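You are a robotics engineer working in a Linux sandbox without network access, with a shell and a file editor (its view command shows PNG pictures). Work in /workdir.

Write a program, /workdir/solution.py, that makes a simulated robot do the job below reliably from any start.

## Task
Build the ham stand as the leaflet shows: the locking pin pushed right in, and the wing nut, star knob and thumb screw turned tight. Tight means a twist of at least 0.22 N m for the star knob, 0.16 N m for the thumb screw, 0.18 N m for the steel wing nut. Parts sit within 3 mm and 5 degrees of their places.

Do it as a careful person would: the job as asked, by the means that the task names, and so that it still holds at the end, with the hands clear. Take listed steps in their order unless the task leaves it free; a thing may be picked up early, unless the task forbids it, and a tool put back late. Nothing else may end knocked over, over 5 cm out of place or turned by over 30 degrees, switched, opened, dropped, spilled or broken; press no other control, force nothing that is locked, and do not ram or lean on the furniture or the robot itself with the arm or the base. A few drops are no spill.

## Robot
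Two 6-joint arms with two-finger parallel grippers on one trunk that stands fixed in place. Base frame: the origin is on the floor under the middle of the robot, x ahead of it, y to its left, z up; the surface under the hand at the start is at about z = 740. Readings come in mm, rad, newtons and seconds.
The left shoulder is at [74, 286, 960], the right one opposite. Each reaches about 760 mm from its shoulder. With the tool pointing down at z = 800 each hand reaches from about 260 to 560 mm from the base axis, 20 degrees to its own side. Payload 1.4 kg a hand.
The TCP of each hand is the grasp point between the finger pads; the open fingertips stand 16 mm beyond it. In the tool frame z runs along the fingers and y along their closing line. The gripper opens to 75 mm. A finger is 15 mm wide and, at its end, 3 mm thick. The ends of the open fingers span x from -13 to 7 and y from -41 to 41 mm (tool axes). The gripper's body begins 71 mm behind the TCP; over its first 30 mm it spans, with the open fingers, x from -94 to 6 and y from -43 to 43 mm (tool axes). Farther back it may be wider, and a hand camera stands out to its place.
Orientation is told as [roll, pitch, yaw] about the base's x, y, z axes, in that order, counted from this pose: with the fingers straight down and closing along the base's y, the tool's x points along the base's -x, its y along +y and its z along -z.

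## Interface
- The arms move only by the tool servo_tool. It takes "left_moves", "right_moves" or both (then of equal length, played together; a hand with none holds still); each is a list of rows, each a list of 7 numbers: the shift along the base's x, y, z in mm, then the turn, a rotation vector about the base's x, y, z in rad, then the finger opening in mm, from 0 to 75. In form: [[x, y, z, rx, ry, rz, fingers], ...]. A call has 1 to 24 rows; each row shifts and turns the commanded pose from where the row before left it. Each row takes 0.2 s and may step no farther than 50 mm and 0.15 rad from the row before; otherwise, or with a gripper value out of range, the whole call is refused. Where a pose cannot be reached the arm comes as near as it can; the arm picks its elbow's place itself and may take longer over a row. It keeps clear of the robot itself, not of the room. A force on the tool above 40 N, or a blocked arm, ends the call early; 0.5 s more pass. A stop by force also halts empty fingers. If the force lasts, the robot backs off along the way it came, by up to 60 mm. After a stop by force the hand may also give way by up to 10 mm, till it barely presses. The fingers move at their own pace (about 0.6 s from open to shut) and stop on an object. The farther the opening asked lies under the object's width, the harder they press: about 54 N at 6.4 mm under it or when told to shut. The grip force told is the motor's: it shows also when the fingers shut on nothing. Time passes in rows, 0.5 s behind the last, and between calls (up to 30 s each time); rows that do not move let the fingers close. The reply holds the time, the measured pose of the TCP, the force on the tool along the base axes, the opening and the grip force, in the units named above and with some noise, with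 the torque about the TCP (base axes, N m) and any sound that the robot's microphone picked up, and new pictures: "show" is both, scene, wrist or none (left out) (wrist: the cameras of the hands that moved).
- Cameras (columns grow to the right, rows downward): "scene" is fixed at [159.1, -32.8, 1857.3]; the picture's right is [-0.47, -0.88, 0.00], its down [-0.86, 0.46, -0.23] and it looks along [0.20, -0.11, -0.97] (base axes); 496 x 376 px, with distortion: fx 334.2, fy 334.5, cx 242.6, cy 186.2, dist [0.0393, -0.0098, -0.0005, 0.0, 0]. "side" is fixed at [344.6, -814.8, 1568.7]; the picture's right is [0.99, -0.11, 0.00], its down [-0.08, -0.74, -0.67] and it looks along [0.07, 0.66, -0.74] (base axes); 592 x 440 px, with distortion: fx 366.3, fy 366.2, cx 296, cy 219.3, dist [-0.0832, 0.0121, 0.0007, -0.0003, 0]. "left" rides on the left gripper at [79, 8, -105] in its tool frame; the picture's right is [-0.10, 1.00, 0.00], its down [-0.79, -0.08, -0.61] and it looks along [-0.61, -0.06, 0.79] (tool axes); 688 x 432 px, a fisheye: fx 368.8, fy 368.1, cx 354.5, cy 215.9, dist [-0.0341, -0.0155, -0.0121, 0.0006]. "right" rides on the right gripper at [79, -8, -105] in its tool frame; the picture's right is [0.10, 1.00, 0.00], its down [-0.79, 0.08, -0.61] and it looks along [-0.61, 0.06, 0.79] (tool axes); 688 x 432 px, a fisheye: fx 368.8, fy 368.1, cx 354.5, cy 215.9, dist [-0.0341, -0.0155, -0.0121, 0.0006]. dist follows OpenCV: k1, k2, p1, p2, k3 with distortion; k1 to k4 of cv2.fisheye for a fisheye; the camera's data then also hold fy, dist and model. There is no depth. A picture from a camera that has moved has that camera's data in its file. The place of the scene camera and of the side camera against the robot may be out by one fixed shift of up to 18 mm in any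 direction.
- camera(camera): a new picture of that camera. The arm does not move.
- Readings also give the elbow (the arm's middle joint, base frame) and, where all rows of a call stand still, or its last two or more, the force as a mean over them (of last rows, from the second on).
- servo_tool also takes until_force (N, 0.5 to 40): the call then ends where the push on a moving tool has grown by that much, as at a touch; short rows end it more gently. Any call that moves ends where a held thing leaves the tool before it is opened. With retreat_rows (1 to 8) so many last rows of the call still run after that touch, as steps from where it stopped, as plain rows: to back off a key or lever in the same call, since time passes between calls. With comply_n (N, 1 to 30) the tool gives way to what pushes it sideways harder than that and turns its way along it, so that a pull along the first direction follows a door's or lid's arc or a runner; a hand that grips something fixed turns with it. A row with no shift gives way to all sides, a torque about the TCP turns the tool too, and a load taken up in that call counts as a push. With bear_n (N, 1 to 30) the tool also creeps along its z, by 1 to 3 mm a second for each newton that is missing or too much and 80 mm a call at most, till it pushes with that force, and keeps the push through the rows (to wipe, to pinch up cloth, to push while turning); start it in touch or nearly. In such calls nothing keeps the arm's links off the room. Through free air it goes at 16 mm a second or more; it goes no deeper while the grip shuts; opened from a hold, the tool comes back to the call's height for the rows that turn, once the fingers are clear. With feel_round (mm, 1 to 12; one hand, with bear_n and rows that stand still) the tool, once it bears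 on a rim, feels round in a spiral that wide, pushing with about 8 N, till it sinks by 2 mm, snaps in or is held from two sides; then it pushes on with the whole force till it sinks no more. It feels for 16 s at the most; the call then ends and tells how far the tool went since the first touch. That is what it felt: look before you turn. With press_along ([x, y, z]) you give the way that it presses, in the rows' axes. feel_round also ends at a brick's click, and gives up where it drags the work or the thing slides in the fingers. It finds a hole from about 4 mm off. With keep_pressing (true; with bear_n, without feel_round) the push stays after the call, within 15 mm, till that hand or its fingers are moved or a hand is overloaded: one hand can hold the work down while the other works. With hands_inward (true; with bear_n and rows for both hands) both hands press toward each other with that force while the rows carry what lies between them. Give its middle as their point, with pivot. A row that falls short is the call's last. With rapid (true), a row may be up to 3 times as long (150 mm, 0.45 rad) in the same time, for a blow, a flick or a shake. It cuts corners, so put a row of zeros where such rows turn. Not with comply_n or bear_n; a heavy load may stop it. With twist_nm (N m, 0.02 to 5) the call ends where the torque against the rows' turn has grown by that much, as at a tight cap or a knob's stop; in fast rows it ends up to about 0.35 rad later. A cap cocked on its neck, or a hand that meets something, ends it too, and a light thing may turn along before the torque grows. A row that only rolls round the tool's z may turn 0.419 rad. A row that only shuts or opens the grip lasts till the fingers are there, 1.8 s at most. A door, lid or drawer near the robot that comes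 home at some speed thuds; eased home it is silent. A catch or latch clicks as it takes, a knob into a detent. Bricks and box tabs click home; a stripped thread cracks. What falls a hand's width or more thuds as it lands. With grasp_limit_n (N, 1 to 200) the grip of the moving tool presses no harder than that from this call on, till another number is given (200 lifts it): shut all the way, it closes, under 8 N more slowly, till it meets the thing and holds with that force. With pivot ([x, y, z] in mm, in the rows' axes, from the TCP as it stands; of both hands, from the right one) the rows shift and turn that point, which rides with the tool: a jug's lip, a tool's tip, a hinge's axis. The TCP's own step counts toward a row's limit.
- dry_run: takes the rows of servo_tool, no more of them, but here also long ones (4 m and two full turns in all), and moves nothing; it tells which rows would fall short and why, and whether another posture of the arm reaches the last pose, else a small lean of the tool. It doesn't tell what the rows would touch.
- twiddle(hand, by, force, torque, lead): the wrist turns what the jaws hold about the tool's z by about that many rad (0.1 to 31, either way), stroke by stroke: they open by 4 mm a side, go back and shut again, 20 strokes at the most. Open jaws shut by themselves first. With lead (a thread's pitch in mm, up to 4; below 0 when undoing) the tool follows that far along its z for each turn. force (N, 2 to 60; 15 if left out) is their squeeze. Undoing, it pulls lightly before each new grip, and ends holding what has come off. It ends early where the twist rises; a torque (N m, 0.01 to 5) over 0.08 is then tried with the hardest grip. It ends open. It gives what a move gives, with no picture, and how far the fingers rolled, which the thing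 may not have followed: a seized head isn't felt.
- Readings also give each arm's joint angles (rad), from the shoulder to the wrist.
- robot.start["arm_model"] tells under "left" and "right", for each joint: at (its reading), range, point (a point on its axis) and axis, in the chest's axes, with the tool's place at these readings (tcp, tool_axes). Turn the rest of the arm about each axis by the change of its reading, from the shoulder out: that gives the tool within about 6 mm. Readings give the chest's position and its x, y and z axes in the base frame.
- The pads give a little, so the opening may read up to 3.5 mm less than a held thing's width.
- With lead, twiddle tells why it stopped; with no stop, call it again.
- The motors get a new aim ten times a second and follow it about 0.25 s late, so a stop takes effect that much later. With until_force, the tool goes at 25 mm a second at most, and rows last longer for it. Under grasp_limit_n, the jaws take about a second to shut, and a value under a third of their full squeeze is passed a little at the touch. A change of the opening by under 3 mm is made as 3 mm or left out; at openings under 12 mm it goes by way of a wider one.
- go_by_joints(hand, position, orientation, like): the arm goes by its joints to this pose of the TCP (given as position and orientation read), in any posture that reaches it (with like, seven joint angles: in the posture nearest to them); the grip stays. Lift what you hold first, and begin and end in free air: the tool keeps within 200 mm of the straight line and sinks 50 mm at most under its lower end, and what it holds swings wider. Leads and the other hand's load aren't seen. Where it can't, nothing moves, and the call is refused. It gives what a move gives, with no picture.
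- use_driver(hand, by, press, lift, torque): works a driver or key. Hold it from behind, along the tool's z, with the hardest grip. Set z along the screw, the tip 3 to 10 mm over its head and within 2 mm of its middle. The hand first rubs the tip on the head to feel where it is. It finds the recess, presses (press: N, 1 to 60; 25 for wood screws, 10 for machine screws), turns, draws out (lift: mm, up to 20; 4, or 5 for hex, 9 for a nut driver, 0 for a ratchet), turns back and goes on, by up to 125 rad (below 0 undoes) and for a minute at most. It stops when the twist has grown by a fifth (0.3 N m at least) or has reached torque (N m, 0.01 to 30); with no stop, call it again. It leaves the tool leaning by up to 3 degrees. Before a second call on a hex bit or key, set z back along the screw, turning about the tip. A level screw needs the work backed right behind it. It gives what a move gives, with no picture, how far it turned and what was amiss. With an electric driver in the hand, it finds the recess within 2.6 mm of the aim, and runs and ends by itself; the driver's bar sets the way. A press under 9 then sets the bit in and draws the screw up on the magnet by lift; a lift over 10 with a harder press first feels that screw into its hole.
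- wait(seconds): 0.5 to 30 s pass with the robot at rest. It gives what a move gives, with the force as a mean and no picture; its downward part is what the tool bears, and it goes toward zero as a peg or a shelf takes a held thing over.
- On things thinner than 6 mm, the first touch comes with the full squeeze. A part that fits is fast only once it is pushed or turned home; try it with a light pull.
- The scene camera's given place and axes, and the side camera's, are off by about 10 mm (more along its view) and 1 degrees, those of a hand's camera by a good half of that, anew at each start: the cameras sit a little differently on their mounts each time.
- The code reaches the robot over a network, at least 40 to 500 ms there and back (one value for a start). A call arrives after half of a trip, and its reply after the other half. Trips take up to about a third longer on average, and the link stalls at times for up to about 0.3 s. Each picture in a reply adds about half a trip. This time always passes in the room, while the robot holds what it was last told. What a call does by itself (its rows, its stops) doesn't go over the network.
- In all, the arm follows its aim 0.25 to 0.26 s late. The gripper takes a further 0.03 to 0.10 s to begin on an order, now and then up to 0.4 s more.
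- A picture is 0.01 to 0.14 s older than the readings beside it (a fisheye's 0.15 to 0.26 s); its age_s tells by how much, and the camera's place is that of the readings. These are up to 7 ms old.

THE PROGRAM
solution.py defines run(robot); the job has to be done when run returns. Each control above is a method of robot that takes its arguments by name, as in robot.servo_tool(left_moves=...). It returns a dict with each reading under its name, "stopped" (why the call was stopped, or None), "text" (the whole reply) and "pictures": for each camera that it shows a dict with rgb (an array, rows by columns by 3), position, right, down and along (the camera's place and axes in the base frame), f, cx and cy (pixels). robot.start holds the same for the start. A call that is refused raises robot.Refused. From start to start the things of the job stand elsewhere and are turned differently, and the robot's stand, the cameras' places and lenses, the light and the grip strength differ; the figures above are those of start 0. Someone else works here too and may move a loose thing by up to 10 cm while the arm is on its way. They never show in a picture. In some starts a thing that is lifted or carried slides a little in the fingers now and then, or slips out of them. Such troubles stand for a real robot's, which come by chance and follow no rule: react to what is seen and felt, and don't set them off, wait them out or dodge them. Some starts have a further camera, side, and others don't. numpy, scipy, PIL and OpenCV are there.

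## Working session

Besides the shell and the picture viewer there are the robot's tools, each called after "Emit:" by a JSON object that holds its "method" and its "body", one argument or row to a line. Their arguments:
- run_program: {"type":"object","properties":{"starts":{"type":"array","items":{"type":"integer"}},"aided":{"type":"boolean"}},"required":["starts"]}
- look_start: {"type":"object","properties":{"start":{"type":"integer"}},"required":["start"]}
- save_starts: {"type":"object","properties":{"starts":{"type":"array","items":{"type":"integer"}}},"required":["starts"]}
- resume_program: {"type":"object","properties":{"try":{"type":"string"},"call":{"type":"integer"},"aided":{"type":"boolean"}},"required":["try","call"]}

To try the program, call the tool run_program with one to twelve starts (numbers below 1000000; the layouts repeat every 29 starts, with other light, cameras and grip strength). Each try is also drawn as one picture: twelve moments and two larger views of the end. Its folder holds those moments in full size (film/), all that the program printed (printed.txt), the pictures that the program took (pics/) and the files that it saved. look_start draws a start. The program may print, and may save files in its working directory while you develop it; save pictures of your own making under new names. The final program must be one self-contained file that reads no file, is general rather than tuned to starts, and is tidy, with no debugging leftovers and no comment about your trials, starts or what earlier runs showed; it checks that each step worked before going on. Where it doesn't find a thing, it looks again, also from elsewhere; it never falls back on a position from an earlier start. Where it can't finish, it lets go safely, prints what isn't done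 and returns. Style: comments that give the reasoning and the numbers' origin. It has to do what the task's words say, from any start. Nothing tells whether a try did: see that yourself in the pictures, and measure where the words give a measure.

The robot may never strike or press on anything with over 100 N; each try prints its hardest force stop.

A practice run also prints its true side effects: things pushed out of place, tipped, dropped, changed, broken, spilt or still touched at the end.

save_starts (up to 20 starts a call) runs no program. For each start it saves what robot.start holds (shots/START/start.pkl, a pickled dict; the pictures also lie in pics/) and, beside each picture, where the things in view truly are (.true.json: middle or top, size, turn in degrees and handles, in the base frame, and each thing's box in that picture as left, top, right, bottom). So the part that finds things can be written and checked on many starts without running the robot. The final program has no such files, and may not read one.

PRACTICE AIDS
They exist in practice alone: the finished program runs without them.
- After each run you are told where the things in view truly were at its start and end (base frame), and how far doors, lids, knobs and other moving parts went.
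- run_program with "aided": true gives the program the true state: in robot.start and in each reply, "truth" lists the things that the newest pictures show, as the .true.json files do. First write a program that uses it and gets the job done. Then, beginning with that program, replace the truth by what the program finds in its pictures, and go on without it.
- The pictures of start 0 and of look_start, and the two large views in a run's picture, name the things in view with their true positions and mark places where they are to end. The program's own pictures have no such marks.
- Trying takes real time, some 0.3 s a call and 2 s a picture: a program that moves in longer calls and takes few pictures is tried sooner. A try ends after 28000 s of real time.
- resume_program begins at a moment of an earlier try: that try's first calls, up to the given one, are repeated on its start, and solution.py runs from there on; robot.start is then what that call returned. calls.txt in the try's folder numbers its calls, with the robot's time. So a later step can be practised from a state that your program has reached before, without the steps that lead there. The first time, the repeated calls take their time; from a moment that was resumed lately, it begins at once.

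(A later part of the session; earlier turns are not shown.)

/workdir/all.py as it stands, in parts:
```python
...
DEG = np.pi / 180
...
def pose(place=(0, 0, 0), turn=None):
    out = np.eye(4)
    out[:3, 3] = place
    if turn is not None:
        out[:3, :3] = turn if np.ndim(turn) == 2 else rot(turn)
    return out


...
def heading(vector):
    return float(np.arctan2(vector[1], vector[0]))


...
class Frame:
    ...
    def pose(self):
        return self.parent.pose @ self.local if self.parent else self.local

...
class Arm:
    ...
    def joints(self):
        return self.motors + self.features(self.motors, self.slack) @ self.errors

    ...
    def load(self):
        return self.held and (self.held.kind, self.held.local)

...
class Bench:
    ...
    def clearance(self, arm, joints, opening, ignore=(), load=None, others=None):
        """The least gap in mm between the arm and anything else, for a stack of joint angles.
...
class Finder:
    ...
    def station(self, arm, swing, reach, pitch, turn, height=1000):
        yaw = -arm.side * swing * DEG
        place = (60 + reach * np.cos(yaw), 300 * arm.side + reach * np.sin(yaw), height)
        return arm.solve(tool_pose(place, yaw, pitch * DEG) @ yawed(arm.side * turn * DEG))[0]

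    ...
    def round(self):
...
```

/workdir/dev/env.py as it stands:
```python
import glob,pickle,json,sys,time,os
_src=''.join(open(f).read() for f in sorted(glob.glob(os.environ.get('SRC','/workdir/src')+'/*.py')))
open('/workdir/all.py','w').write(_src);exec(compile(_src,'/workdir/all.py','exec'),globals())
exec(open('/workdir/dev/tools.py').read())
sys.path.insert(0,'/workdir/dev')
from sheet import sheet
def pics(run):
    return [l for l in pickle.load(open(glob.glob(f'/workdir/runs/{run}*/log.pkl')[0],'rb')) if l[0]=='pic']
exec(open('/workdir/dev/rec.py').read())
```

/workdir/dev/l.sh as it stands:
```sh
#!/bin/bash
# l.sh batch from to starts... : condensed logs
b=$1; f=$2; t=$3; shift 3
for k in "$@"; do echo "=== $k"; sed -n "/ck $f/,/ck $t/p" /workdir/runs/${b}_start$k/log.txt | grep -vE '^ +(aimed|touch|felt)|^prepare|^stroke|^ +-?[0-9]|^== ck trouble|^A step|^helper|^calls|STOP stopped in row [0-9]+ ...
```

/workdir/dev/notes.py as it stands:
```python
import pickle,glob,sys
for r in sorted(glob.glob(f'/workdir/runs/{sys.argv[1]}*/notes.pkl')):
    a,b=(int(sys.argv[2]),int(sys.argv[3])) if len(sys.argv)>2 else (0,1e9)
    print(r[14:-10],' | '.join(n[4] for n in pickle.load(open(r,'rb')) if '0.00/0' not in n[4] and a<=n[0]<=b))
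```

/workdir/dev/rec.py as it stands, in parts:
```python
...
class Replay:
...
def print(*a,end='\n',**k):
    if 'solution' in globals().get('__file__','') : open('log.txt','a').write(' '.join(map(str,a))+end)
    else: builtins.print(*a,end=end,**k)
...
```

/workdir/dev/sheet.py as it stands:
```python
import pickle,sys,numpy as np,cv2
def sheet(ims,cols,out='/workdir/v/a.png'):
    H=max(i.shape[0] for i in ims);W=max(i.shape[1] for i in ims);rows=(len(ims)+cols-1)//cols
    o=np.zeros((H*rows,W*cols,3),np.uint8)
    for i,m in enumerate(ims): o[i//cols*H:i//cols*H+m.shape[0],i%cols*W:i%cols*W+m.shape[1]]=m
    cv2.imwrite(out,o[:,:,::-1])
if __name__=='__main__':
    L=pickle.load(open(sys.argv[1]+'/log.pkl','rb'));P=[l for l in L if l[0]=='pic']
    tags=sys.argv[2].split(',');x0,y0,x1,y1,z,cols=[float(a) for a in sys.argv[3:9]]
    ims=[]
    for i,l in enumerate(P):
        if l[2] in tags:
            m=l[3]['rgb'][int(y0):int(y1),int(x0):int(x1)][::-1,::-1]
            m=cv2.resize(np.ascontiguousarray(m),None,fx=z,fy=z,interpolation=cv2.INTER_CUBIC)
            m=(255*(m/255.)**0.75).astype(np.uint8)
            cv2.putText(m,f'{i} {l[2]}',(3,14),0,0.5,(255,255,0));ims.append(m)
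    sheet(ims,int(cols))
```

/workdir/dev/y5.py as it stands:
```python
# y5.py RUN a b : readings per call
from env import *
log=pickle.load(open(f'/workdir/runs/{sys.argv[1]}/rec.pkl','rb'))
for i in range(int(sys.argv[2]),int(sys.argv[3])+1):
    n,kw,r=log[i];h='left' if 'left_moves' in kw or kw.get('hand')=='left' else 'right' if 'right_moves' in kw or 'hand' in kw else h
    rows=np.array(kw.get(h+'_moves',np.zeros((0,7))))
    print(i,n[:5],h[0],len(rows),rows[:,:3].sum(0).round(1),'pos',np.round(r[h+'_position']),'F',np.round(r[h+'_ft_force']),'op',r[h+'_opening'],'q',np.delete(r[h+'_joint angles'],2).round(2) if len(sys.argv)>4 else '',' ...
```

```bash
cd /workdir; for s in 112 113 114 115 116 117 118 119 120 121 122 131; do echo "== $s"; grep -h "TROUBLE" runs/070_start$s/log.txt | cut -c1-150; done
```

```text
== 112
[597] TROUBLE the locking pin is not home attempt < attempt < persist
[1104] TROUBLE the hoof ring does not go home sink < fit < attempt < persist
[1223] TROUBLE the hoof ring is not found locate < bring < fit < attempt < persist
[1361] TROUBLE the hoof ring is not found locate < bring < fit < attempt < persist
== 113
[100] TROUBLE no camera gets at the spiked rest inspect < stands < check < attempt < persist
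[100] TROUBLE the left arm has no room where it is to go route < travel < park < clear < persist
[100] TROUBLE the left arm has no room where it is to go route < travel < park < clear < persist
[100] TROUBLE the left arm has no room where it is to go route < travel < park < clear < persist
== 114
[109] TROUBLE the spiked rest is not where it was close_on < take < fetch < bring < fit < attempt < persist
== 115
[145] TROUBLE the grip on the wing nut is 0.0 mm wide close_on < take < fetch < bring < fit < attempt < persist
[202] TROUBLE the grip on the wing nut is 0.0 mm wide close_on < take < fetch < bring < fit < attempt < persist
[626] TROUBLE the left arm has no room where it is to go route < travel < go < push < finish < attempt < attempt < persist
[666] TROUBLE the locking pin is not home attempt < attempt < persist
== 116
[1215] TROUBLE no hand can take the thumb screw choose < fetch < bring < fit < attempt < persist
[1235] TROUBLE no hand can take the thumb screw choose < fetch < bring < fit < attempt < persist
== 117
[666] TROUBLE the grip on the locking pin is 20.1 mm wide close_on < take < fetch < bring < bring < fit < attempt < attempt < persist
== 118
[181] TROUBLE the wing nut has shifted in the hand feel < send < timed < follow < set_down < fetch < bring < fit < attempt < persist
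[627] TROUBLE the right arm has no room where it is to go route < travel < go < push < finish < attempt < attempt < persist
[1245] TROUBLE the thumb screw does not go home sink < fit < attempt < persist
== 119
[1048] TROUBLE the hoof ring has slipped out of the hand feel < send < timed < follow < take < fetch < bring < fit < attempt < persist
[1146] TROUBLE the hoof ring does not go home sink < fit < attempt < persist
[1274] TROUBLE the hoof ring is not found locate < bring < fit < attempt < persist
== 120
[1507] TROUBLE the grip on the thumb screw is 14.3 mm wide close_on < take < fetch < bring < fit < attempt < persist
[1544] TROUBLE the thumb screw has slipped out of the hand feel < send < timed < follow < take < fetch < bring < fit < attempt < persist
[1615] TROUBLE the thumb screw has slipped out of the hand feel < send < timed < follow < travel < go < bring < fit < attempt < persist
== 121
[179] TROUBLE the wing nut has shifted in the hand feel < send < timed < follow < set_down < fetch < bring < fit < attempt < persist
[243] TROUBLE the wing nut does not go home sink < fit < attempt < persist
[981] TROUBLE the star knob does not go home sink < fit < attempt < persist
== 122
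[104] TROUBLE the spiked rest has slipped out of the hand feel < send < timed < follow < take < fetch < bring < fit < attempt < persist
[302] TROUBLE the wing nut does not go home sink < fit < attempt < persist
[675] TROUBLE the locking pin has slipped out of the hand feel < send < timed < follow < travel < go < set_down < fetch < bring < bring < fit < attemp
[809] TROUBLE the locking pin is not home attempt < attempt < persist
[953] TROUBLE the star knob has slipped out of the hand feel < send < timed < follow < travel < go < bring < fit < attempt < persist
[1106] TROUBLE the star knob does not go on enter < fit < attempt < persist
[1133] TROUBLE the star knob is not where it was close_on < take < fetch < bring < fit < attempt < persist
[1260] TROUBLE the star knob does not go home sink < fit < attempt < persist
== 131
[213] TROUBLE the wing nut does not go home sink < fit < attempt < persist
[804] TROUBLE the upright does not go home sink < fit < attempt < persist
[905] TROUBLE the upright does not go home sink < fit < attempt < persist
[1687] TROUBLE the hoof ring does not go home sink < fit < attempt < persist
[1792] TROUBLE the hoof ring is not found locate < bring < fit < attempt < persist
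```

```bash
cd /workdir; export OMP_NUM_THREADS=1; cut -c1-200 runs/070_start113/log.txt | head -40; cat > /tmp/t4.py <<'E'
import sys; sys.path.insert(0,'/workdir/dev')
from env import *
k,tag=sys.argv[1:3]
R=Replay(k); J=load(f'/workdir/runs/{k}/ck_{tag}.pkl',R);B=J.bench
for t in B.things.values(): print(t.kind.name,t.pose[:3,3].round(),round(heading(t.pose[:3,0])/DEG),t.pose[2,:3].round(2),t.parent is B.table,t.lost)
print(B.floor,B.top.points[::2,:2].round())
for a in B.arms: print(a.name,a.pose[:3,3].round(),a.joints.round(2),B.clearance(a,a.joints[None],0),B.clearance(a,J.finder.station(a,-22,220,10,0,1020)[None],0),a.errors[:6].round(3))
E
python /tmp/t4.py 070_start113 trouble0
```

```text
prepare spiked rest 1.0
prepare wing nut 1.2
prepare upright 0.3
prepare locking pin 0.6
prepare wooden arm 0.8
prepare star knob 0.5
prepare hoof ring 0.8
prepare thumb screw 1.3
 rest 0,0,0 -0 | board 1,-0,3 0 | g nut 1,2,-0 -0 | right -1,-0,0 2 | g pin -1,-2,-0 0 | n arm 1,-2,0 -0 |  knob -2,-1,0 -28 |  ring -0,1,1 179 | screw 1,0,0 -1 | aflet -7,-0,-12 -0 | older 0,1,0 0 n=
[51] t=602  == ck begin0 call 51
confirm spiked rest 1 1 [81.2]
leg spiked rest 0.6 left w 40 skew 0.0 direct
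[64] t=641  == ck hover0 call 64
helper cost 0.6337454012216476
  aimed [23.6  0.8]
  touch [17.2  1.3]
  felt [16.7  1.5]
enter 0 1.0 3.2 spiked rest in board [-118.    -1.1   66. ] yaw 1 tilt 0 foot [781.0, 831.0]
  aimed [22.8  2.2]
  touch [17.   2.7]
  felt [11.2  1.8]
enter 1 11.7 1.1 spiked rest in board [-115.   -1.   56.] yaw 1 tilt 1 foot [770.0, 821.0]
sink 0 [0.3 0.3] lowest 0.0 spiked rest in board [-115.   -1.   49.] yaw 0 tilt 0 foot [764.0, 814.0]
[97] t=701 spiked rest in board [-115.   -1.   49.] yaw 0 tilt 0 foot [764.0, 814.0] == ck placed0 call 97
inspect spiked rest 1 1 [0.6 0.6] spiked rest in board [-115.   -1.   49.] yaw 0 tilt 0 foot [764.0, 814.0]
inspect spiked rest 1 1 [0.7 0.8] spiked rest in board [-115.   -1.   49.] yaw 0 tilt 0 foot [764.0, 814.0]
inspect spiked rest 1 1 [0.7 0.9] spiked rest in board [-115.   -1.   49.] yaw 0 tilt 0 foot [764.0, 814.0]
[100] TROUBLE no camera gets at the spiked rest inspect < stands < check < attempt < persist
== ck trouble0 call 100
A step has failed: no camera gets at the spiked rest.
[100] TROUBLE the left arm has no room where it is to go route < travel < park < clear < persist
== ck trouble1 call 100
A step has failed: the left arm has no room where it is to go.
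[100] TROUBLE the left arm has no room where it is to go route < travel < park < clear < persist
== ck trouble2 call 100
A step has failed: the left arm has no room where it is to go.
[100] TROUBLE the left arm has no room where it is to go route < travel < park < clear < persist
== ck trouble3 call 100
A step has failed: the left arm has no room where it is to go.
GIVING UP 4 attempts in a row have failed
spiked rest [431. -10. 764.] -93 [ 0.01 -0.    1.  ] False False
board [ 425. -160.  740.] -93 [-0. -0.  1.] True False
wing nut [252. -90. 747.] -122 [0. 1. 0.] True False
upright [413. 307. 740.] -44 [0. 0. 1.] True False
locking pin [ 242. -381.  751.] -137 [0. 0. 1.] True False
wooden arm [ 371. -670.  740.] -72 [0. 0. 1.] True False
star knob [ 469. -465.  740.] 125 [0. 0. 1.] True False
hoof ring [480. 162. 785.] 91 [0. 0. 1.] True False
thumb screw [558.   3. 748.] 1 [0. 1. 0.] True False
leaflet [ 636. -239.  740.] -91 [0. 0. 1.] True False
holder [481. 167. 740.] -88 [0. 0. 1.] True False
738.0 [[ 183. -804.]
 [ 869. -819.]
 [ 897.  451.]
 [ 210.  466.]]
left [409.  37. 864.] [ 0.52  0.47  1.78  0.42  1.2  -0.15] [43.803] [-3.423] [ 0.021 -0.022  0.002 -0.03   0.017  0.037]
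right [ 262. -382. 1019.] [-0.39 -0.18  1.82  1.34  1.56 -0.01] [69.443] [69.776] [-0.015  0.003 -0.006  0.016  0.015  0.002]
```

```bash
cd /workdir; export OMP_NUM_THREADS=1; W=170 dev/l.sh 070 begin6 XX 112 119 131; sed -n '/^def make_ring/,/^def make_screw/p' src/b_parts.py;  sed -n '/^def make_arm/,/^def make_knob/p' src/b_parts.py
```

```text
=== 112
[1068] t=2530  begin6 call 1068
recover left [ 0.003  0.008 -0.03   0.018  0.002  0.015]
confirm hoof ring 2 2 [88.6]
leg hoof ring 0.5 left w 22 direct
[1087] t=2571  hover6 call 1087
enter 0 11.9 0.8 hoof ring in board [ 66.   3. 232.] yaw -2 tilt 3 917 1026.0]
sink 0 [1.9 8.1] lowest 0.0 hoof ring in board [ 66.   4. 227.] yaw -2 tilt 3 913 1021.0]
[1104] TROUBLE the hoof ring does not go home sink
confirm board 2 2 [330.  -13.1]
[1223] TROUBLE the hoof ring is not found locate < bring
confirm board 2 2 [230.8  -5.7]
recover left [ 0.003  0.016 -0.041  0.027  0.004  0.001]
inspect hoof ring 0 2 [10.  0.] hoof ring in board [ -29. -208.   31.] yaw -76 tilt 57 713 830.0]
inspect hoof ring 0 4 [10.  0.] hoof ring in board [ -29. -208.   31.] yaw -76 tilt 57 713 830.0]
inspect hoof ring 0 6 [0. 0.] hoof ring in board [ -29. -208.   31.] yaw -76 tilt 57 713 830.0]
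[1361] TROUBLE the hoof ring is not found locate < bring
TIME UP
=== 119
[1025] t=2352  begin6 call 1025
confirm hoof ring 2 2 [106.3]
leg hoof ring 0.9 left w 22 direct
  [1046] STOP stopped in row 7 (left hand): the held thing left the tool; the commanded pose is now the measured one
[1048] TROUBLE the hoof ring has slipped out of the hand feel < send < timed < follow < take < fetch < bring
recover right [ 0.005 -0.014 -0.017  0.007  0.001  0.026]
confirm board 2 2 [290.4 -48.4]
confirm hoof ring 2 2 [115.1]
leg hoof ring 1.7 left w 22 direct
[1087] t=2468  hover6 call 1087
enter 0 -3.8 10.4 hoof ring in board [ 71.1   3.8 246. ] yaw 0 tilt 5 933 1039.0]
enter 1 2.6 2.5 hoof ring in board [ 65.    0.9 240. ] yaw -1 tilt 4 926 1034.0]
enter 1 4.0 4.5 hoof ring in board [ 66.    0.8 238. ] yaw -1 tilt 4 924 1032.0]
enter 2 10.6 3.7 hoof ring in board [ 67.1   2.8 232. ] yaw -1 tilt 4 917 1027.0]
sink 0 [1.8 5.5] lowest 0.0 hoof ring in board [ 67.    1.8 226. ] yaw 0 tilt 1 913 1020.0]
[1146] TROUBLE the hoof ring does not go home sink
confirm board 2 2 [276.2 -59.4]
recover left [-0.004  0.009 -0.029  0.012 -0.002 -0.008]
[1274] TROUBLE the hoof ring is not found locate < bring
confirm board 2 2 [319.9 -29.4]
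inspect hoof ring 0 2 [5. 0.] hoof ring in board [  -8.9 -166.9   31. ] yaw -111 tilt 57 713 830.0]
inspect hoof ring 0 4 [15.  0.] hoof ring in board [  -8.9 -166.9   31. ] yaw -111 tilt 57 713 830.0]
inspect hoof ring 0 6 [0. 0.] hoof ring in board [  -8.9 -166.9   31. ] yaw -111 tilt 57 713 830.0]
TIME UP
=== 131
[1646] t=3404  begin6 call 1646
confirm hoof ring 2 2 [83.4]
leg hoof ring 0.2 left w 22 direct
[1665] t=3469  hover6 call 1665
enter 0 3.8 2.6 hoof ring in board [ 69.   -0.8 239. ] yaw 179 tilt 2 925 1032.0]
sink 0 [3.8 6.1] lowest 0.0 hoof ring in board [ 69.1  -2.8 228. ] yaw -180 tilt 1 914 1021.0]
sink 0 [3.5 5.9] lowest 0.0 hoof ring in board [ 69.   -1.8 227. ] yaw -180 tilt 1 914 1020.0]
sink 1 [4.5 6.3] lowest 0.0 hoof ring in board [ 68.1  -2.8 227. ] yaw -180 tilt 1 914 1020.0]
[1687] TROUBLE the hoof ring does not go home sink
confirm board 2 2 [192.6 -20.6]
recover right [-0.006 -0.002 -0.01   0.027 -0.003 -0.012]
recover left [-0.005  0.008 -0.028  0.016 -0.003 -0.007]
[1792] TROUBLE the hoof ring is not found locate < bring
confirm board 2 2 [193.8 -38.7]
inspect hoof ring 0 2 [10.  0.] hoof ring in board [-114.8  159.    31. ] yaw 134 tilt 57 713 830.0]
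inspect hoof ring 0 4 [10.  0.] hoof ring in board [-114.8  159.    31. ] yaw 134 tilt 57 713 830.0]
inspect hoof ring 0 6 [0. 0.] hoof ring in board [-114.8  159.    31. ] yaw 134 tilt 57 713 830.0]
TIME UP
def make_ring():
    """Origin on top of the square peg, the ring's axis along x."""
    def hoop(radius):
        return along_x(lathe([(radius, -11), (radius, 11)], (0, 42), 48))
    band = [((0, 33.7 * np.sin(a), 42 + 33.7 * np.cos(a)), X, 22) for a in np.array([0, 50, -50, 90, -90]) * DEG]
    return Kind("hoof ring", "steel", [
        Solid(hoop(35.5), [Solid(hoop(32))]),
        Solid(box(both(11), both(9.4), (74, 86)), [Solid(bore(3.8, (76, 86)))]),
        Solid(box(both(11), both(11), (0, 8.3))),
        Solid(np.vstack([box(both(6), both(6), (-14.5, 0)), box(both(4), both(4), (-18,))])),
    ], 2.0, rests=[lying(Y)], perches=[45], same=[HALF_TURN], pinches=[*band, ((0, 0, 81), Y, 18.8)], weight=2.2)


def make_screw():
def make_arm():
    """Origin under the big hole, the small one toward -x."""
    holes = [Solid(box(both(9.1), both(9.1), (0, 20))), Solid(box((-86.1, -73.9), both(6.1), (0, 20)))]
    return Kind("wooden arm", "wood", [Solid(box((-105, 25), both(20), (0, 20)), holes)], 2.0,
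                same=[pose((0, 0, 20), np.pi * X)], alike=[yawed(np.pi, (-80, 0, 0))],
                pinches=[((x, 0, 10), Y, 40) for x in (-20, -45, -90)] + [((x, 0, 10), Z, 20) for x in (-40, -95)],
                weight=0.75)


def make_knob():
```

```bash
cd /workdir; for s in 118 121 122 131; do echo "=== $s"; grep -h -B7 "TROUBLE.*does not go home" runs/070_start$s/log.txt | grep -v "aimed\|touch\|felt\|helper" | sed 's/np.float64//g; s/ in board//; s/foot //' | cut -c1-150; done
```

```text
=== 118
enter 5 -0.2 3.9 thumb screw [ 62.5  -2.6 311. ] yaw -11 tilt 1 [1018.0, 1084.0]
enter 6 11.9 0.2 thumb screw [ 66.3  -0.2 299. ] yaw -12 tilt 2 [1006.0, 1072.0]
sink 0 [4.6 7.4] lowest 7.5 thumb screw [ 66.4  -1.2 281. ] yaw -12 tilt 2 [988.0, 1054.0]
[1245] TROUBLE the thumb screw does not go home sink < fit < attempt < persist
=== 121
enter 0 4.1 1.8 wing nut [-68.    0.2  45. ] yaw 1 tilt 4 [773.0, 796.0]
sink 0 [10.7  2.2] lowest 6.0 wing nut [-68.    0.2  45. ] yaw 2 tilt 4 [773.0, 796.0]
sink 1 [10.8  2.6] lowest 6.0 wing nut [-68.    0.2  45. ] yaw 2 tilt 4 [773.0, 796.0]
sink 2 [10.3  2.2] lowest 6.0 wing nut [-68.    0.2  44. ] yaw 2 tilt 0 [773.0, 794.0]
sink 3 [10.9  2.1] lowest 6.0 wing nut [-67.    0.2  45. ] yaw 2 tilt 3 [773.0, 796.0]
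sink 4 [11.1  2.2] lowest 6.0 wing nut [-67.    0.2  45. ] yaw 2 tilt 4 [773.0, 796.0]
[243] TROUBLE the wing nut does not go home sink < fit < attempt < persist
--
enter 0 8.7 5.8 star knob [147.   -0.6 213. ] yaw -151 tilt 1 [941.0, 965.0]
enter 1 4.7 1.9 star knob [148.   -2.6 216. ] yaw -151 tilt 2 [944.0, 968.0]
sink 0 [6.9 6.7] lowest 7.5 star knob [147.   -1.6 213. ] yaw -152 tilt 1 [941.0, 965.0]
[981] TROUBLE the star knob does not go home sink < fit < attempt < persist
=== 122
enter 0 3.5 2.3 wing nut [-68.   1.  49.] yaw 179 tilt 3 [777.0, 800.0]
sink 0 [8.3 1.3] lowest 6.0 wing nut [-68.   1.  45.] yaw 178 tilt 3 [773.0, 796.0]
sink 0 [6.6 5.5] lowest 6.0 wing nut [-68.   0.  44.] yaw 179 tilt 0 [773.0, 794.0]
[302] TROUBLE the wing nut does not go home sink < fit < attempt < persist
--
enter 5 6.2 3.2 star knob [145.   2. 223.] yaw -89 tilt 156 [944.0, 981.0]
sink 0 [10.5  2.6] lowest 7.5 star knob [142.   4. 224.] yaw -89 tilt 156 [945.0, 983.0]
sink 1 [11.8  3.7] lowest 7.5 star knob [141.   7. 225.] yaw -89 tilt 155 [946.0, 984.0]
sink 2 [15.4  7.9] lowest 7.5 star knob [141.   9. 226.] yaw -89 tilt 155 [947.0, 985.0]
sink 3 [13.8  7.8] lowest 7.5 star knob [142.  10. 226.] yaw -89 tilt 155 [947.0, 986.0]
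sink 4 [12.4 16.9] lowest 7.5 star knob [142.  12. 223.] yaw -89 tilt 155 [944.0, 982.0]
[1260] TROUBLE the star knob does not go home sink < fit < attempt < persist
=== 131
enter 0 4.2 0.9 wing nut [-68.   -1.4  49. ] yaw 3 tilt 7 [777.0, 801.0]
sink 0 [14.5  8.9] lowest 6.0 wing nut [-66.7  -8.3  52. ] yaw 3 tilt 1 [781.0, 803.0]
sink 1 [ 9.8 12.2] lowest 6.0 wing nut [-61.7 -10.2  50. ] yaw 2 tilt 2 [778.0, 801.0]
sink 1 [14.1 11.5] lowest 6.0 wing nut [-62.6 -13.2  54. ] yaw 2 tilt 2 [783.0, 806.0]
sink 2 [13.1 11. ] lowest 6.0 wing nut [-66.7  -9.3  51. ] yaw 2 tilt 5 [779.0, 803.0]
sink 3 [12.5 10.5] lowest 6.0 wing nut [-64.7  -9.3  49. ] yaw 2 tilt 4 [777.0, 801.0]
sink 4 [ 9.7 11.4] lowest 6.0 wing nut [-64.7 -10.3  49. ] yaw 2 tilt 5 [776.0, 801.0]
[213] TROUBLE the wing nut does not go home sink < fit < attempt < persist
--
enter 5 3.1 2.3 upright [148.2  -1.8 153. ] yaw -180 tilt 1 [800.0, 986.0]
sink 0 [36.3  2. ] lowest 0.0 upright [147.2  -3.9 153. ] yaw -180 tilt 2 [800.0, 987.0]
sink 1 [37.9  1.6] lowest 0.0 upright [146.3  -5.9 155. ] yaw -180 tilt 3 [802.0, 989.0]
sink 2 [40.9  9.1] lowest 0.0 upright [144.3  -6.  157. ] yaw -180 tilt 2 [804.0, 990.0]
sink 3 [40.1 10.9] lowest 0.0 upright [144.4  -8.  157. ] yaw -180 tilt 3 [803.0, 990.0]
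sink 4 [40.1  9. ] lowest 0.0 upright [145.3  -6.9 157. ] yaw -180 tilt 3 [803.0, 990.0]
[804] TROUBLE the upright does not go home sink < fit < attempt < persist
--
enter 1 2.4 1.0 upright [148.    3.2 155. ] yaw -180 tilt 1 [802.0, 988.0]
enter 1 4.2 1.2 upright [147.    2.1 154. ] yaw -180 tilt 1 [801.0, 987.0]
sink 0 [34.8  3.2] lowest 0.0 upright [146.1   1.1 153. ] yaw -180 tilt 2 [800.0, 987.0]
sink 1 [35.5  2.9] lowest 0.0 upright [147.1   0.1 154. ] yaw -180 tilt 2 [801.0, 987.0]
sink 2 [36.   2.8] lowest 0.0 upright [147.1  -0.9 154. ] yaw -180 tilt 1 [801.0, 987.0]
sink 3 [37.4  4.1] lowest 0.0 upright [147.1   0.1 155. ] yaw -180 tilt 2 [802.0, 988.0]
sink 4 [38.1  8.3] lowest 0.0 upright [147.2  -2.9 156. ] yaw -180 tilt 3 [803.0, 989.0]
[905] TROUBLE the upright does not go home sink < fit < attempt < persist
--
enter 0 3.8 2.6 hoof ring [ 69.   -0.8 239. ] yaw 179 tilt 2 [925.0, 1032.0]
sink 0 [3.8 6.1] lowest 0.0 hoof ring [ 69.1  -2.8 228. ] yaw -180 tilt 1 [914.0, 1021.0]
sink 0 [3.5 5.9] lowest 0.0 hoof ring [ 69.   -1.8 227. ] yaw -180 tilt 1 [914.0, 1020.0]
sink 1 [4.5 6.3] lowest 0.0 hoof ring [ 68.1  -2.8 227. ] yaw -180 tilt 1 [914.0, 1020.0]
[1687] TROUBLE the hoof ring does not go home sink < fit < attempt < persist
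```

```bash
cd /workdir; cat dev/y6.py; cat dev/show.py; sed -n 1,62p dev/rec.py; sed -n 86,112p dev/rec.py; cat dev/tools.py | cut -c1-220
```

```text
from env import *
import env
def upto(run,tag,stop,f=None):
    R=Replay(run);J=load(f'/workdir/runs/{run}/ck_{tag}.pkl',R);R.log=R.all[:J.ckcall+1];R.all=R.all[:stop+1]
    step=list(J.steps.values())[J.done]
    try: (f or (lambda J,s:s.attempt()))(J,step)
    except EndOfLog: pass
    return J
if __name__=='__main__':
  J=upto(sys.argv[1],sys.argv[2],int(sys.argv[3]));B=J.bench;a=getattr(B,sys.argv[4])
  print(a.pose.round(2),a.joints,a.errors[:6]);print('gap',B.clearance(a,a.joints[None],a.opening))
  b=hand_balls(round(a.opening));P=apply(a.pose,b[:,:3]);k=(P[:,2]-b[:,3]).argmin();print('lowest',b[k],P[k])
  for t in B.things.values():
    g=t.model.gap(apply(inv(t.pose),P))-b[:,3];print(t.kind.name,t.middle.round(),g.min().round(1),b[g.argmin()].round())
  th,arm,g=J.hands.planner.tried[-1];print('goal',(th.pose@g.tool).round(2),g.depth)
  print((LINK_SHARES@forward(a.side,a.joints)[1]).round())
# show.py RUN [kind] call... : overlays of the fits at these calls
from env import *
run=glob.glob(f'/workdir/runs/{sys.argv[1]}*')[0];RP=Replay(sys.argv[1]+'*');log=RP.all;N=pickle.load(open(run+'/notes.pkl','rb'));K=all_kinds();out=[]
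MM=lambda n: fingers(float(n[4:])) if n.startswith('fing') else K[n].model
args=sys.argv[2:];focus=None;cols=3;size=(480,400);pad=25;thin=1
while args and not args[0].isdigit():
    a=args.pop(0)
    if a=='big': cols=2;size=(720,560)
    elif a=='full': focus='full';cols=2;size=(688,432)
    elif a.startswith('pad'): pad=int(a[3:])
    elif a=='raw': thin=10**6
    else: focus=a
for c in map(int,args):
    notes={n[2]:n for n in N if n[0]==c}
    for name,p in RP.undo(log[c][2])['pictures'].items():
        v=View(p);items=[]
        for n in notes.values():
            items.append((MM(n[2]),n[3],[(fingers(round(n[6]*2)/2),n[5],.5)]+[(MM(o[2]),o[3],-.3) for o in notes.values() if o is not n]))
        crop=(0,0,688,432) if focus=='full' or not items else None
        for n,it in zip(notes.values(),items):
            if focus and focus in n[2]:
                A=Edges(v,*it,2).pixels
                if len(A): crop=(*np.maximum(A.min(0)-pad,0).astype(int),*np.minimum(A.max(0)+pad,v.size).astype(int))
        out.append(overlay(v,items,crop=crop,size=size,thin=thin,label=f'{c} '+' '.join(n[4].split(':')[1].split(' d')[0] for n in notes.values())))
sheet(out,min(cols,len(out)))


# ======================= dev only
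class Recorder:
    base=0
    def __init__(s,robot):
        s.n={'left':itertools.count(),'right':itertools.count()};s.robot=robot;s.start=robot.start;s.Refused=robot.Refused;s.log=[('start',{},s.strip(robot.start))];s.truth={};s.take(robot.start);s.t0=time.time();s.spent=0
    def take(s,r):
        for t in r.get('truth',[]): s.truth[t['name']]=t
    def strip(s,r):
        r=dict(r);r['pictures']={k:{**v,'rgb':next(s.n[k])} for k,v in (r.get('pictures') or {}).items() if k in('left','right')};return r
    def __getattr__(s,name):
        def call(**kw):
            t=time.time();r=getattr(s.robot,name)(**kw);s.spent+=time.time()-t;s.take(r);s.log.append((name,kw,s.strip(r)));s.last=r
            if 'out of reach' in r['text']: print(f'  [{len(s.log)-1}] SHORT',[x[-80:] for x in r['text'].splitlines() if 'out of reach' in x])
            if r.get('stopped'): print(f'  [{len(s.log)-1}] STOP',r['stopped'][:150])
            return r
        return call
    def save(s,last=True):
        pickle.dump(s.log,open('rec.pkl','wb'));pickle.dump(NOTES,open('notes.pkl','wb'))
        if last: print(f'calls {len(s.log)} pics {sum(l[0]=="camera" for l in s.log)} real {time.time()-s.t0:.0f} robot {s.spent:.0f} clock {s.log[-1][2].get("clock")}')
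class EndOfLog(BaseException): pass
class Replay:
    Refused=RuntimeError
    def __init__(s,run):
        s.dir=glob.glob(f'/workdir/runs/{run}/rec.pkl')[0][:-8];s.files={k:sorted(glob.glob(f'{s.dir}/pics/*_{k}.png'),key=lambda f:int(f.split('/')[-1].split('_')[0])) for k in('left','right')}
        s.all=pickle.load(open(s.dir+'/rec.pkl','rb'));s.log=s.all[:1];s.truth={};s.start=s.undo(s.all[0][2])
    def undo(s,r):
        for t in r.get('truth',[]): s.truth[t['name']]=t
        r=dict(r);r['pictures']={k:{**v,'rgb':cv2.imread(s.files[k][v['rgb']])[...,::-1].copy() if isinstance(v['rgb'],int) else cv2.imdecode(v['rgb'],-1)} for k,v in r['pictures'].items()};return r
    def __getattr__(s,name):
        def call(**kw):
            if len(s.log)>=len(s.all) or s.all[len(s.log)][0]!=name: print('log ends/differs at',len(s.log),name);raise EndOfLog
            s.log.append(s.all[len(s.log)]);s.last=s.undo(s.log[-1][2]);return s.last
        return call
    t0=0;base=0
    def save(s,last=True): pass
TRUE_NAMES={'board':'stand board','wing nut':'steel wing nut','holder':'pine holder'}
def versus(B,truth):
    "belief against truth after taking out the common shift and turn"
    P=[(t,truth[TRUE_NAMES.get(t.kind.name,t.kind.name)]) for t in B.things.values() if TRUE_NAMES.get(t.kind.name,t.kind.name) in truth]
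    a=np.array([t.middle[0]+1j*t.middle[1] for t,_ in P]);b=np.array([u['centre'][0]+1j*u['centre'][1] for _,u in P]);w=np.array([t.kind is not LEAFLET for t,_ in P])*1.
    for _ in range(8):
        ca,cb=w@a/w.sum(),w@b/w.sum();r=w@((b-cb)*np.conj(a-ca));r/=abs(r)+1e-9;d=(a-ca)*r+cb-b;w=1/(1+abs(d)**2/4)
    return ' | '.join(f"{t.kind.name[-5:]} {e.real:.0f},{e.imag:.0f},{t.middle[2]-u['centre'][2]:.0f} {wrap((heading(t.pose[:3,0])+np.angle(r))/DEG-u['yaw'],{'star knob':60,'upright':180,'leaflet':180}.get(t.kind.name,360)):.0f}" for (t,u),e in zip(P,d))+f' n={len(B.things)}'
NOTES=[]
def spy(B,verbose=True):
    o=Bench.fit;robot=B.left.robot
    def fit(arm,view,thing,screens=None,turn=np.eye(4)):
        f=o(B,arm,view,thing,screens,turn);m=thing.model.middle;d=norm(apply(from_twist(f.twist),m)-m)
        nm=f'fing{round(2*thing.opening)/2}' if isinstance(thing,Arm) else thing.kind.name
        txt=f'{arm.name[0]}{len(robot.log)-1}:{"fing" if isinstance(thing,Arm) else nm[-4:]} {f.support:.2f}/{f.count:.0f}/{f.surprise:.0f} d{d:.1f}/{norm(f.twist[3:])/DEG:.1f}'
        NOTES.append((len(robot.log)-1,arm.name,nm,f.seen,txt,inv(arm.camera.local),arm.opening))
        if verbose: print('   ',txt)
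        return f
    B.fit=fit
_vi=View.__init__
def _vi2(s,p): _vi(s,p);s.picture=p
View.__init__=_vi2
def save_shots(F,shots,truth):
    for s in shots: s.png={**s.view.picture,'rgb':cv2.imencode('.png',s.view.rgb)[1]}
    dump((F,shots,truth),'shots.pkl')
    def reducer_override(s,o):
        c=type(o)
        if globals().get(c.__name__) is c and c.__module__==Kind.__module__ and not isinstance(o,type):
            return (object.__new__,(c,),{k:v for k,v in o.__dict__.items() if k not in('reply','fit','last','view','shots')})
        return NotImplemented
class _U(pickle.Unpickler):
    def persistent_load(s,p):
        return {'kind':lambda:all_kinds()[p[1]],'model':lambda:all_kinds()[p[1]].model,'robot':lambda:s.robot,'class':lambda:globals()[p[1]]}[p[0]]()
def dump(obj,path):
    with open(path,'wb') as f: _P(f).dump(obj)
def load(path,robot):
    with open(path,'rb') as f:
        u=_U(f);u.robot=robot;return u.load()

import builtins,traceback
_lines=[]
def print(*a,end='\n',**k):
    if 'solution' in globals().get('__file__','') : open('log.txt','a').write(' '.join(map(str,a))+end)
    else: builtins.print(*a,end=end,**k)
def note(*a,**k): print(*a,**k)
JOB=None
def now(): return len(JOB.bench.left.robot.log)-1
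def mark(step,tag):
    if JOB: print(f'[{now()}] t={time.time()-JOB.bench.left.robot.t0:.0f}',tr_note(step) if tag=='placed' else '',end=' ');check(JOB,f'{tag}{JOB.done}')
def tr_note(step):
    r=step.bench.left.robot;return tr(r,step.joint.kind) if 'stand board' in r.truth else ''
NT=itertools.count()
import glob,pickle,json,sys,time,os
np.set_printoptions(precision=3,suppress=True,linewidth=200)
def overlay(view,items,z=2,crop=None,pad=15,gam=0.75,flip=True,size=None,label='',thin=1):
    """items: (model, seen, others)"""
    P=[Edges(view,m,s,o,2).pixels[::thin] for m,s,o in items]
    A=np.vstack(P+[np.zeros((0,2))])
    if crop is None:
        if len(A)==0: crop=(0,0,688,432)
        else: crop=(*np.maximum(A.min(0)-pad,0).astype(int),*np.minimum(A.max(0)+pad,view.size).astype(int))
    x0,y0,x1,y1=crop
    if size: z=min(size[0]/(x1-x0),size[1]/(y1-y0))
    m=cv2.resize(view.rgb[y0:y1,x0:x1],None,fx=z,fy=z,interpolation=cv2.INTER_CUBIC)
    m=(255*(m/255.)**gam).astype(np.uint8)
    for k,p in enumerate(P):
        for u,v in (p-[x0,y0]+0.5)*z-0.5:
            cv2.circle(m,(int(u*8),int(v*8)),5,[(255,0,0),(0,0,255),(255,0,255),(0,255,255),(255,255,0)][k%5],-1,cv2.LINE_AA,3)
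    if flip: m=np.ascontiguousarray(m[::-1,::-1])
    cv2.putText(m,str(label),(3,14),0,0.5,(255,255,0))
    return m
def rectify(view,S,xr,yr,z=8,grid=5,label=''):
    "plane z=0 of the frame S (in camera)"
    u,v=np.meshgrid(np.arange(xr[0],xr[1],1/z),np.arange(yr[1],yr[0],-1/z))
    px=view.project(apply(S,np.dstack([u,v,0*u]))).astype(np.float32)
    m=cv2.remap(view.rgb,px[...,0],px[...,1],cv2.INTER_CUBIC);m=(255*(m/255.)**.7).astype(np.uint8)
    for x in range(int(np.ceil(xr[0]/grid))*grid,xr[1],grid):
        for y in range(int(np.ceil(yr[0]/grid))*grid,yr[1],grid):
            cv2.circle(m,(int((x-xr[0])*z),int((yr[1]-y)*z)),1,(255,0,0) if x==0 or y==0 else (0,0,255),-1)
    cv2.putText(m,str(label),(3,14),0,0.5,(255,255,0));return m
```

```bash
cd /workdir; cat src/c_vision.py src/d_belief.py
```

```text
# ------------------------------------------------------------------ pictures

class View:
    """A hand camera's picture with its fisheye lens. The camera's frame is right, down, along."""

    def __init__(self, picture):
        self.rgb = np.asarray(picture["rgb"])
        self.size = np.array(self.rgb.shape[1::-1])
        self.focal = np.array([picture["f"], picture["fy"]])
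        self.centre = np.array([picture["cx"], picture["cy"]])
        self.dist = np.asarray(picture["dist"], float)
        axes = np.column_stack([picture[name] for name in ("right", "down", "along")])
        self.told = pose(picture["position"], Rotation.from_matrix(axes).as_matrix())
        # In logarithms a shadow shifts the first channel only, and a colour
        # cast adds a constant; the 12 keeps the grain of dark parts small.
        r, g, b = np.moveaxis(np.log(self.rgb.astype(np.float32) + 12), 2, 0)
        self.channels = cv2.GaussianBlur(np.dstack([(r + g + b) / 3, r - g, g - b]), (0, 0), 0.6)

    def project(self, points):
        x, y, z = np.moveaxis(points, -1, 0)
        k, radius = self.dist, np.hypot(x, y) + 1e-9
        angle = np.arctan2(radius, z)
        a2 = np.minimum(angle, 1.15) ** 2
        scale = angle * (1 + a2 * (k[0] + a2 * (k[1] + a2 * (k[2] + a2 * k[3])))) / radius
        return np.stack([x * scale, y * scale], axis=-1) * self.focal + self.centre

    def inside(self, pixels, margin=4):
        # The lens's circle ends about 355 px from the middle.
        return (((pixels > margin) & (pixels < self.size - 1 - margin)).all(axis=-1)
                & (np.linalg.norm(pixels - self.centre, axis=-1) < 345))


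def sample(image, pixels):
    pixels = pixels.astype(np.float32)
    return cv2.remap(image, pixels[..., 0], pixels[..., 1], cv2.INTER_LINEAR,
                     borderMode=cv2.BORDER_REPLICATE)


class Edges:
    """A model's visible edges in one view, and the picture's contrast across them."""

    STEP = 0.5  # px between samples across an edge

    def __init__(self, view, model, seen, others, reach):
        eye = inv(seen)[:3, 3]
        index = model.outline(eye)
        points = apply(seen, model.points[index])
        keep = view.inside(view.project(points))
        for other, other_seen, grow in others:
            back = inv(other_seen)
            keep[keep] = ~other.hides(back[:3, 3], apply(back, points[keep]), grow)
        self.index, points = index[keep], points[keep]
        self.view, self.points = view, model.points[self.index]
        self.pixels = view.project(points)
        along = view.project(points + 0.1 * model.tangents[self.index] @ seen[:3, :3].T) - self.pixels
        # A point stands for as many pixels of edge as it covers, up to the
        # 5 px over which its contrast is averaged.
        self.weight = np.minimum(10 * np.linalg.norm(along, axis=1) * model.length[self.index], 5) / 5
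        along = unit(along)
        self.normals = along @ [[0, 1], [-1, 0]]
        self.offsets = np.arange(-reach - 2, reach + 2.1, self.STEP)
        self.contrast = np.zeros((len(points), len(self.offsets)), np.float32)
        if len(points):
            line = self.pixels[:, None] + self.offsets[:, None] * self.normals[:, None]
            colour = sum(sample(view.channels, line + s * along[:, None]) for s in (-2, -1, 0, 1, 2)) / 5
            step = (colour[:, 4:] - colour[:, :-4]) * np.float32([1, 2.5, 1.5])
            self.contrast[:, 2:-2] = np.linalg.norm(step, axis=2)

    def shift(self, seen):
        """How far each point moves across its edge when the model is seen at this pose."""
        return ((self.view.project(apply(seen, self.points)) - self.pixels) * self.normals).sum(axis=1)


def peaks(contrast, offsets):
    """Offsets and strengths (0 to 1) of the contrast's maxima along each line."""
    a, b, c = contrast[:, :-2], contrast[:, 1:-1], contrast[:, 2:]
    top = (b > a) & (b >= c)
    place = offsets[1:-1] + Edges.STEP * 0.5 * (a - c) / np.minimum(a - 2 * b + c, -1e-6) * top
    # Grain and wood figure give steps of about 0.05; true edges mostly over 0.15.
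    return place, np.where(top, b ** 2 / (b ** 2 + 0.12 ** 2), 0)


def search(slopes, place, strength, weight, mean, reach, rng):
    """The state, in units of its prior, that lays the most points on edges."""
    grid = np.arange(-reach, reach + 0.1, 0.5)
    hits = np.zeros((len(place), len(grid)), np.float32)
    rows, columns = np.nonzero(strength)
    cells = np.round((place[rows, columns] + reach) * 2).astype(int).clip(0, len(grid) - 1)
    hits[rows, cells] = strength[rows, columns]
    hits[:, [0, -1]] = 0
    some = rng.permutation(len(place))[:250]
    hits, slopes, weight = hits[some], slopes[some], weight[some] * len(place) / len(some)
    states, spread = mean[None], 1.0
    for width in np.geomspace(max(reach / 8, 1), 0.8, 5):
        field = hits
        for k in range(1, int(4 * width) + 1):
            near = cv2.dilate(hits, np.ones((1, 2 * k + 1), np.uint8))
            field = np.maximum(field, near * np.float32(np.exp(-0.5 * (k / 2 / width) ** 2)))
        steps = rng.standard_normal((800, len(mean))) * spread
        if len(states) > 1:
            # Stay within a few widths in the picture, but roam where the picture says little.
            values, axes = np.linalg.eigh(slopes.T @ slopes / len(slopes))
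            steps = steps * np.minimum(1, 1.2 * width / spread / np.sqrt(values.clip(1e-9))) @ axes.T
        states = np.vstack([states, states[rng.integers(len(states), size=len(steps))] + steps])
        cells = (np.float32(2 * states) @ np.float32(slopes.T) + (2 * reach + 0.5)).clip(0, len(grid) - 1).astype(np.int32)
        score = field.ravel()[cells + np.arange(len(slopes), dtype=np.int32) * len(grid)] @ weight - 1.0 * ((states - mean) ** 2).sum(axis=1)
        states, spread = states[np.argsort(-score)[:25]], spread * 0.7
    return states[0]


class Fit:
    """Fits a model's pose in one view to the edges, starting from a guess.

    prior is the covariance of the guess, as a twist in the model's frame;
    others lists what may hide the model, as (model, pose in the camera, margin).
    """

    def __init__(self, view, model, guess, prior, others):
        root = np.linalg.cholesky(prior)
        state, rng = np.zeros(6), np.random.default_rng(0)
        self.twist, self.covariance, self.seen = np.zeros(6), prior, guess
        self.count = self.score = self.support = self.evidence = self.surprise = 0.0
        # The search reaches three times as far as the guess is unsure.
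        edges = Edges(view, model, guess, others, 0)
        if edges.weight.sum() < 3:
            return
        spread = 10 * np.percentile(np.linalg.norm([edges.shift(guess @ from_twist(0.1 * axis)) for axis in root.T], axis=0), 75)
        reaches = [reach for reach in (min(round(3 * spread), 45), 10) if 6 < reach <= 3 * spread + 1]
        for stage, reach in enumerate(reaches + [5, 4]):
            edges = Edges(view, model, guess @ from_twist(root @ state), others, reach)
            if edges.weight.sum() < 3:
                return
            slopes = np.column_stack([100 * edges.shift(guess @ from_twist(root @ (state + 0.01 * axis)))
                                      for axis in np.eye(6)])
            place, strength = peaks(edges.contrast, edges.offsets)
            step = np.zeros(6)
            if stage < max(len(reaches), 1) and spread > 1:
                step = search(slopes, place, strength, edges.weight, -state, reach, rng)
            for width in (1.5, 1.2, 1.0, 0.8, 0.7, 0.6, 0.6, 0.6):
                miss = place - (slopes @ step)[:, None]
                chance = strength * np.exp(-0.5 * (miss / width) ** 2)
                total = chance.sum(axis=1)
                miss = (chance * miss).sum(axis=1) / (total + 1e-9)
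                # Neighbouring points share their errors, so each counts as 1 px of noise.
                trust = edges.weight * total ** 2 / (total + 0.1) / np.maximum(total, 0.5)
                information = slopes.T @ (slopes * trust[:, None]) + np.eye(6)
                step = step + np.linalg.solve(information, slopes.T @ (trust * miss) - state - step)
            state = state + step
        self.twist, self.covariance = root @ state, root @ np.linalg.inv(information) @ root.T
        self.seen, self.surprise = guess @ from_twist(self.twist), float(state @ state)
        self.count, self.score = float(edges.weight.sum()), float(edges.weight @ chance.max(axis=1))
        self.support = self.score / self.count
        # A wrong pose still finds edges under about a third of its points.
        self.evidence = self.score - 0.35 * self.count - 0.5 * self.surprise


# ------------------------------------------------------------------ what is believed
# The arms' errors, the cameras' mounts and the poses of all things share one
# Kalman filter, so that a picture of one thing also corrects the rest.

class Belief:
    def __init__(self):
        self.covariance, self.members = np.zeros((0, 0)), []

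    def join(self, member, sigma):
        start = len(self.covariance)
        self.covariance = block_diag(self.covariance, np.diag(np.square(sigma)))
        self.members.append(member)
        return slice(start, len(self.covariance))

    def predict(self, slopes):
        return slopes @ self.covariance @ slopes.T

    def learn(self, slopes, prior, mean, covariance):
        """A quantity that depends on the state went from (0, prior) to (mean, covariance)."""
        gain = np.linalg.solve(prior, slopes @ self.covariance).T
        self.covariance -= gain @ (prior - covariance) @ gain.T
        self.covariance = (self.covariance + self.covariance.T) / 2
        for member in self.members:
            member.correct((gain @ mean)[member.slot])

    def fade(self, slot, keep, noise):
        """Scales some errors by keep and adds noise (a covariance) to them."""
        self.covariance[slot] *= np.reshape(keep, (-1, 1))
        self.covariance[:, slot] *= keep
        self.covariance[slot, slot] += noise


class Frame:
    """An uncertain pose, given in its parent's frame (None: the base frame)."""

    def __init__(self, belief, parent, local, sigma):
        self.belief, self.parent, self.local = belief, parent, local
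        self.slot = belief.join(self, sigma)

    @property
    def pose(self):
        return self.parent.pose @ self.local if self.parent else self.local

    def slopes(self):
        """How the state's errors move this frame, as a twist in its own axes."""
        out = np.zeros((6, len(self.belief.covariance)))
        out[:, self.slot] = np.eye(6)
        return out + adjoint(inv(self.local)) @ self.parent.slopes() if self.parent else out

    def slopes_in(self, other):
        return self.slopes() - adjoint(inv(self.pose) @ other.pose) @ other.slopes()

    def correct(self, step):
        self.local = self.local @ from_twist(step)

    def blur(self, sigma, about=None, keep=1.0):
        """Makes the pose less sure, by a spread that is given in the frame about."""
        root = np.diag(sigma) if about is None else adjoint(inv(self.pose) @ about) * sigma
        self.belief.fade(self.slot, keep, root @ root.T)

    @contextlib.contextmanager
    def suppose(self, parent, local):
        """Thinks of it for a while as being somewhere else."""
        was, (self.parent, self.local) = (self.parent, self.local), (parent, local)
        try:
            yield
        finally:
            self.parent, self.local = was

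    def put(self, parent, where, sigma, about=None):
        """Forgets the old pose; where is given in the base frame."""
        self.parent, self.local = parent, inv(parent.pose) @ where if parent else where
        self.blur(sigma, about, keep=0.0)


class Thing(Frame):
    def __init__(self, table, kind):
        super().__init__(table.belief, table, np.eye(4), np.ones(6))
        self.table, self.kind, self.model = table, kind, kind.model
        self.lost, self.unseen = True, 0

    @property
    def middle(self):
        return apply(self.pose, self.model.middle)

    @property
    def support(self):
        """The share of its edges that a picture must show. Steel shows a third or more, wood half; a wrong pose finds half as many."""
        return 0.36 if self.kind.colour == "wood" else 0.26

    @property
    def doubt(self):
        """By how many mm it may be off on its parent."""
        lever = np.diag([1, 1, 1] + [self.model.radius] * 3) @ adjoint(pose(-self.model.middle))
        return np.sqrt(np.trace(lever @ self.belief.covariance[self.slot, self.slot] @ lever.T))

    def nudge(self, scale=1.0):
        """Allows for what may befall it: to slide and swing between the pads, to slide on the table, to rock on its host."""
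        size, middle = self.model.radius, pose(self.middle)
        if self.parent is self.table:
            shift = 3 + size / 50
            self.blur(scale * np.array([shift, shift, 0.5, 0.5 / size, 0.5 / size, shift / size]), middle)
        elif isinstance(self.parent, Thing):
            self.blur(scale * np.array([1, 1, 1, 0.03, 0.03, max(0.03, 2 / size)]))
        else:
            self.blur(scale * np.array([4, 0.15, 4, 0.02, 0.2, 0.02]), self.parent.pose @ pose(8 * Z))

    def jolt(self):
        """It was pushed at: it may have rocked in its play, and so may all that it stands on."""
        if isinstance(self.parent, Thing):
            self.blur([0.05, 0.05, 0.05, 0.005, 0.005, 0.004])
            self.parent.jolt()
        else:
            self.nudge(0.08)

    def lose(self):
        """It has fallen; till it is found it is taken to lie under where it was."""
        rest = (self.kind.rests + self.kind.perches)[0]
        self.lay(shifted(rest, (self.middle - apply(rest, self.model.middle)) * (1, 1, 0)), 30, 0.5)
        self.lost = True

    def lay(self, where, shift, turn):
        """It lies on the table, so its height is known; a small thing may lie askew, a big one can't."""
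        tilt, self.lost = min(40 / self.model.radius ** 2, 0.06), False
        self.put(self.table, where, [shift, shift, 0.5, tilt, tilt, turn], pose(apply(where, self.model.middle)))
```

```bash
cd /workdir; export OMP_NUM_THREADS=1; python dev/notes.py 070_start112 1087 1104 | cut -c1-220;  python dev/notes.py 070_start118 1236 1245 | cut -c1-220; python dev/notes.py 070_start121 972 981 | cut -c1-220; python dev/y5.py 070_start112 1096 1104 | cut -c1-200
```

```text
070_start112 l1092:ring 0.68/88/0 d0.3/0.0 | l1092:fing 0.51/32/1 d1.7/0.2 | l1092:fing 0.52/32/0 d1.8/0.2 | r1093:oard 0.58/624/1 d1.7/0.1 | r1093:ight 0.41/206/31 d2.5/0.9 | r1093:fing 0.41/190/12 d2.8/0.4 | r1093:fing
070_start118 r1240:crew 0.41/97/0 d0.5/0.6 | r1240:crew 0.41/97/0 d0.7/0.9 | r1240:oard 0.75/51/3 d2.8/0.6 | r1240:ight 0.86/27/0 d0.5/0.1 | r1240: arm 0.87/26/0 d0.1/0.1 | r1240:fing 0.36/62/1 d1.2/0.2 | r1240:fing 0.35
070_start121 r977:knob 0.69/70/1 d1.5/0.1 | r977:oard 0.67/310/4 d2.0/0.5 | r977:ight 0.56/275/3 d0.8/0.3 | r977:ight 0.58/280/1 d1.1/1.0 | r977:fing 0.39/58/2 d0.6/0.0 | r977:fing 0.45/57/2 d1.7/0.8 | l978:oard 0.62/424
1096 servo l 3 [ 1.7 -3.5 -9.4] pos [ 492. -148. 1026.] F [ 1. -1. -2.] op 21.8 q   
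1097 servo l 6 [ -3.6  -5.2 -24.1] pos [ 492. -150. 1023.] F [ 0.  1. -2.] op 21.8 q   
1098 servo l 24 [ -3.5   4.3 -11.3] pos [ 490. -152. 1015.] F [ 2. -4.  0.] op 21.8 q   
1099 servo l 6 [ 3.6 -5.1 -1. ] pos [ 489. -152. 1011.] F [-1. -1. -0.] op 21.8 q   
1100 servo l 2 [ 1.1  1.6 20.7] pos [ 491. -151. 1011.] F [ 0. -0. -3.] op 21.8 q  PIC 
1101 servo r 2 [ 0.2 -0.1  0.8] pos [ 440. -249.  994.] F [1. 0. 0.] op 0.0 q  PIC 
1102 servo l 24 [ -3.   -5.8 -30.2] pos [ 490. -153. 1006.] F [ 0. -0.  1.] op 21.8 q   
1103 servo l 2 [ 2.7  5.  24.7] pos [ 491. -151. 1006.] F [-0.  1. -2.] op 21.8 q  PIC 
1104 servo r 2 [-0.3 -0.4  0.5] pos [ 440. -249.  994.] F [1. 0. 0.] op 0.0 q  PIC 
```

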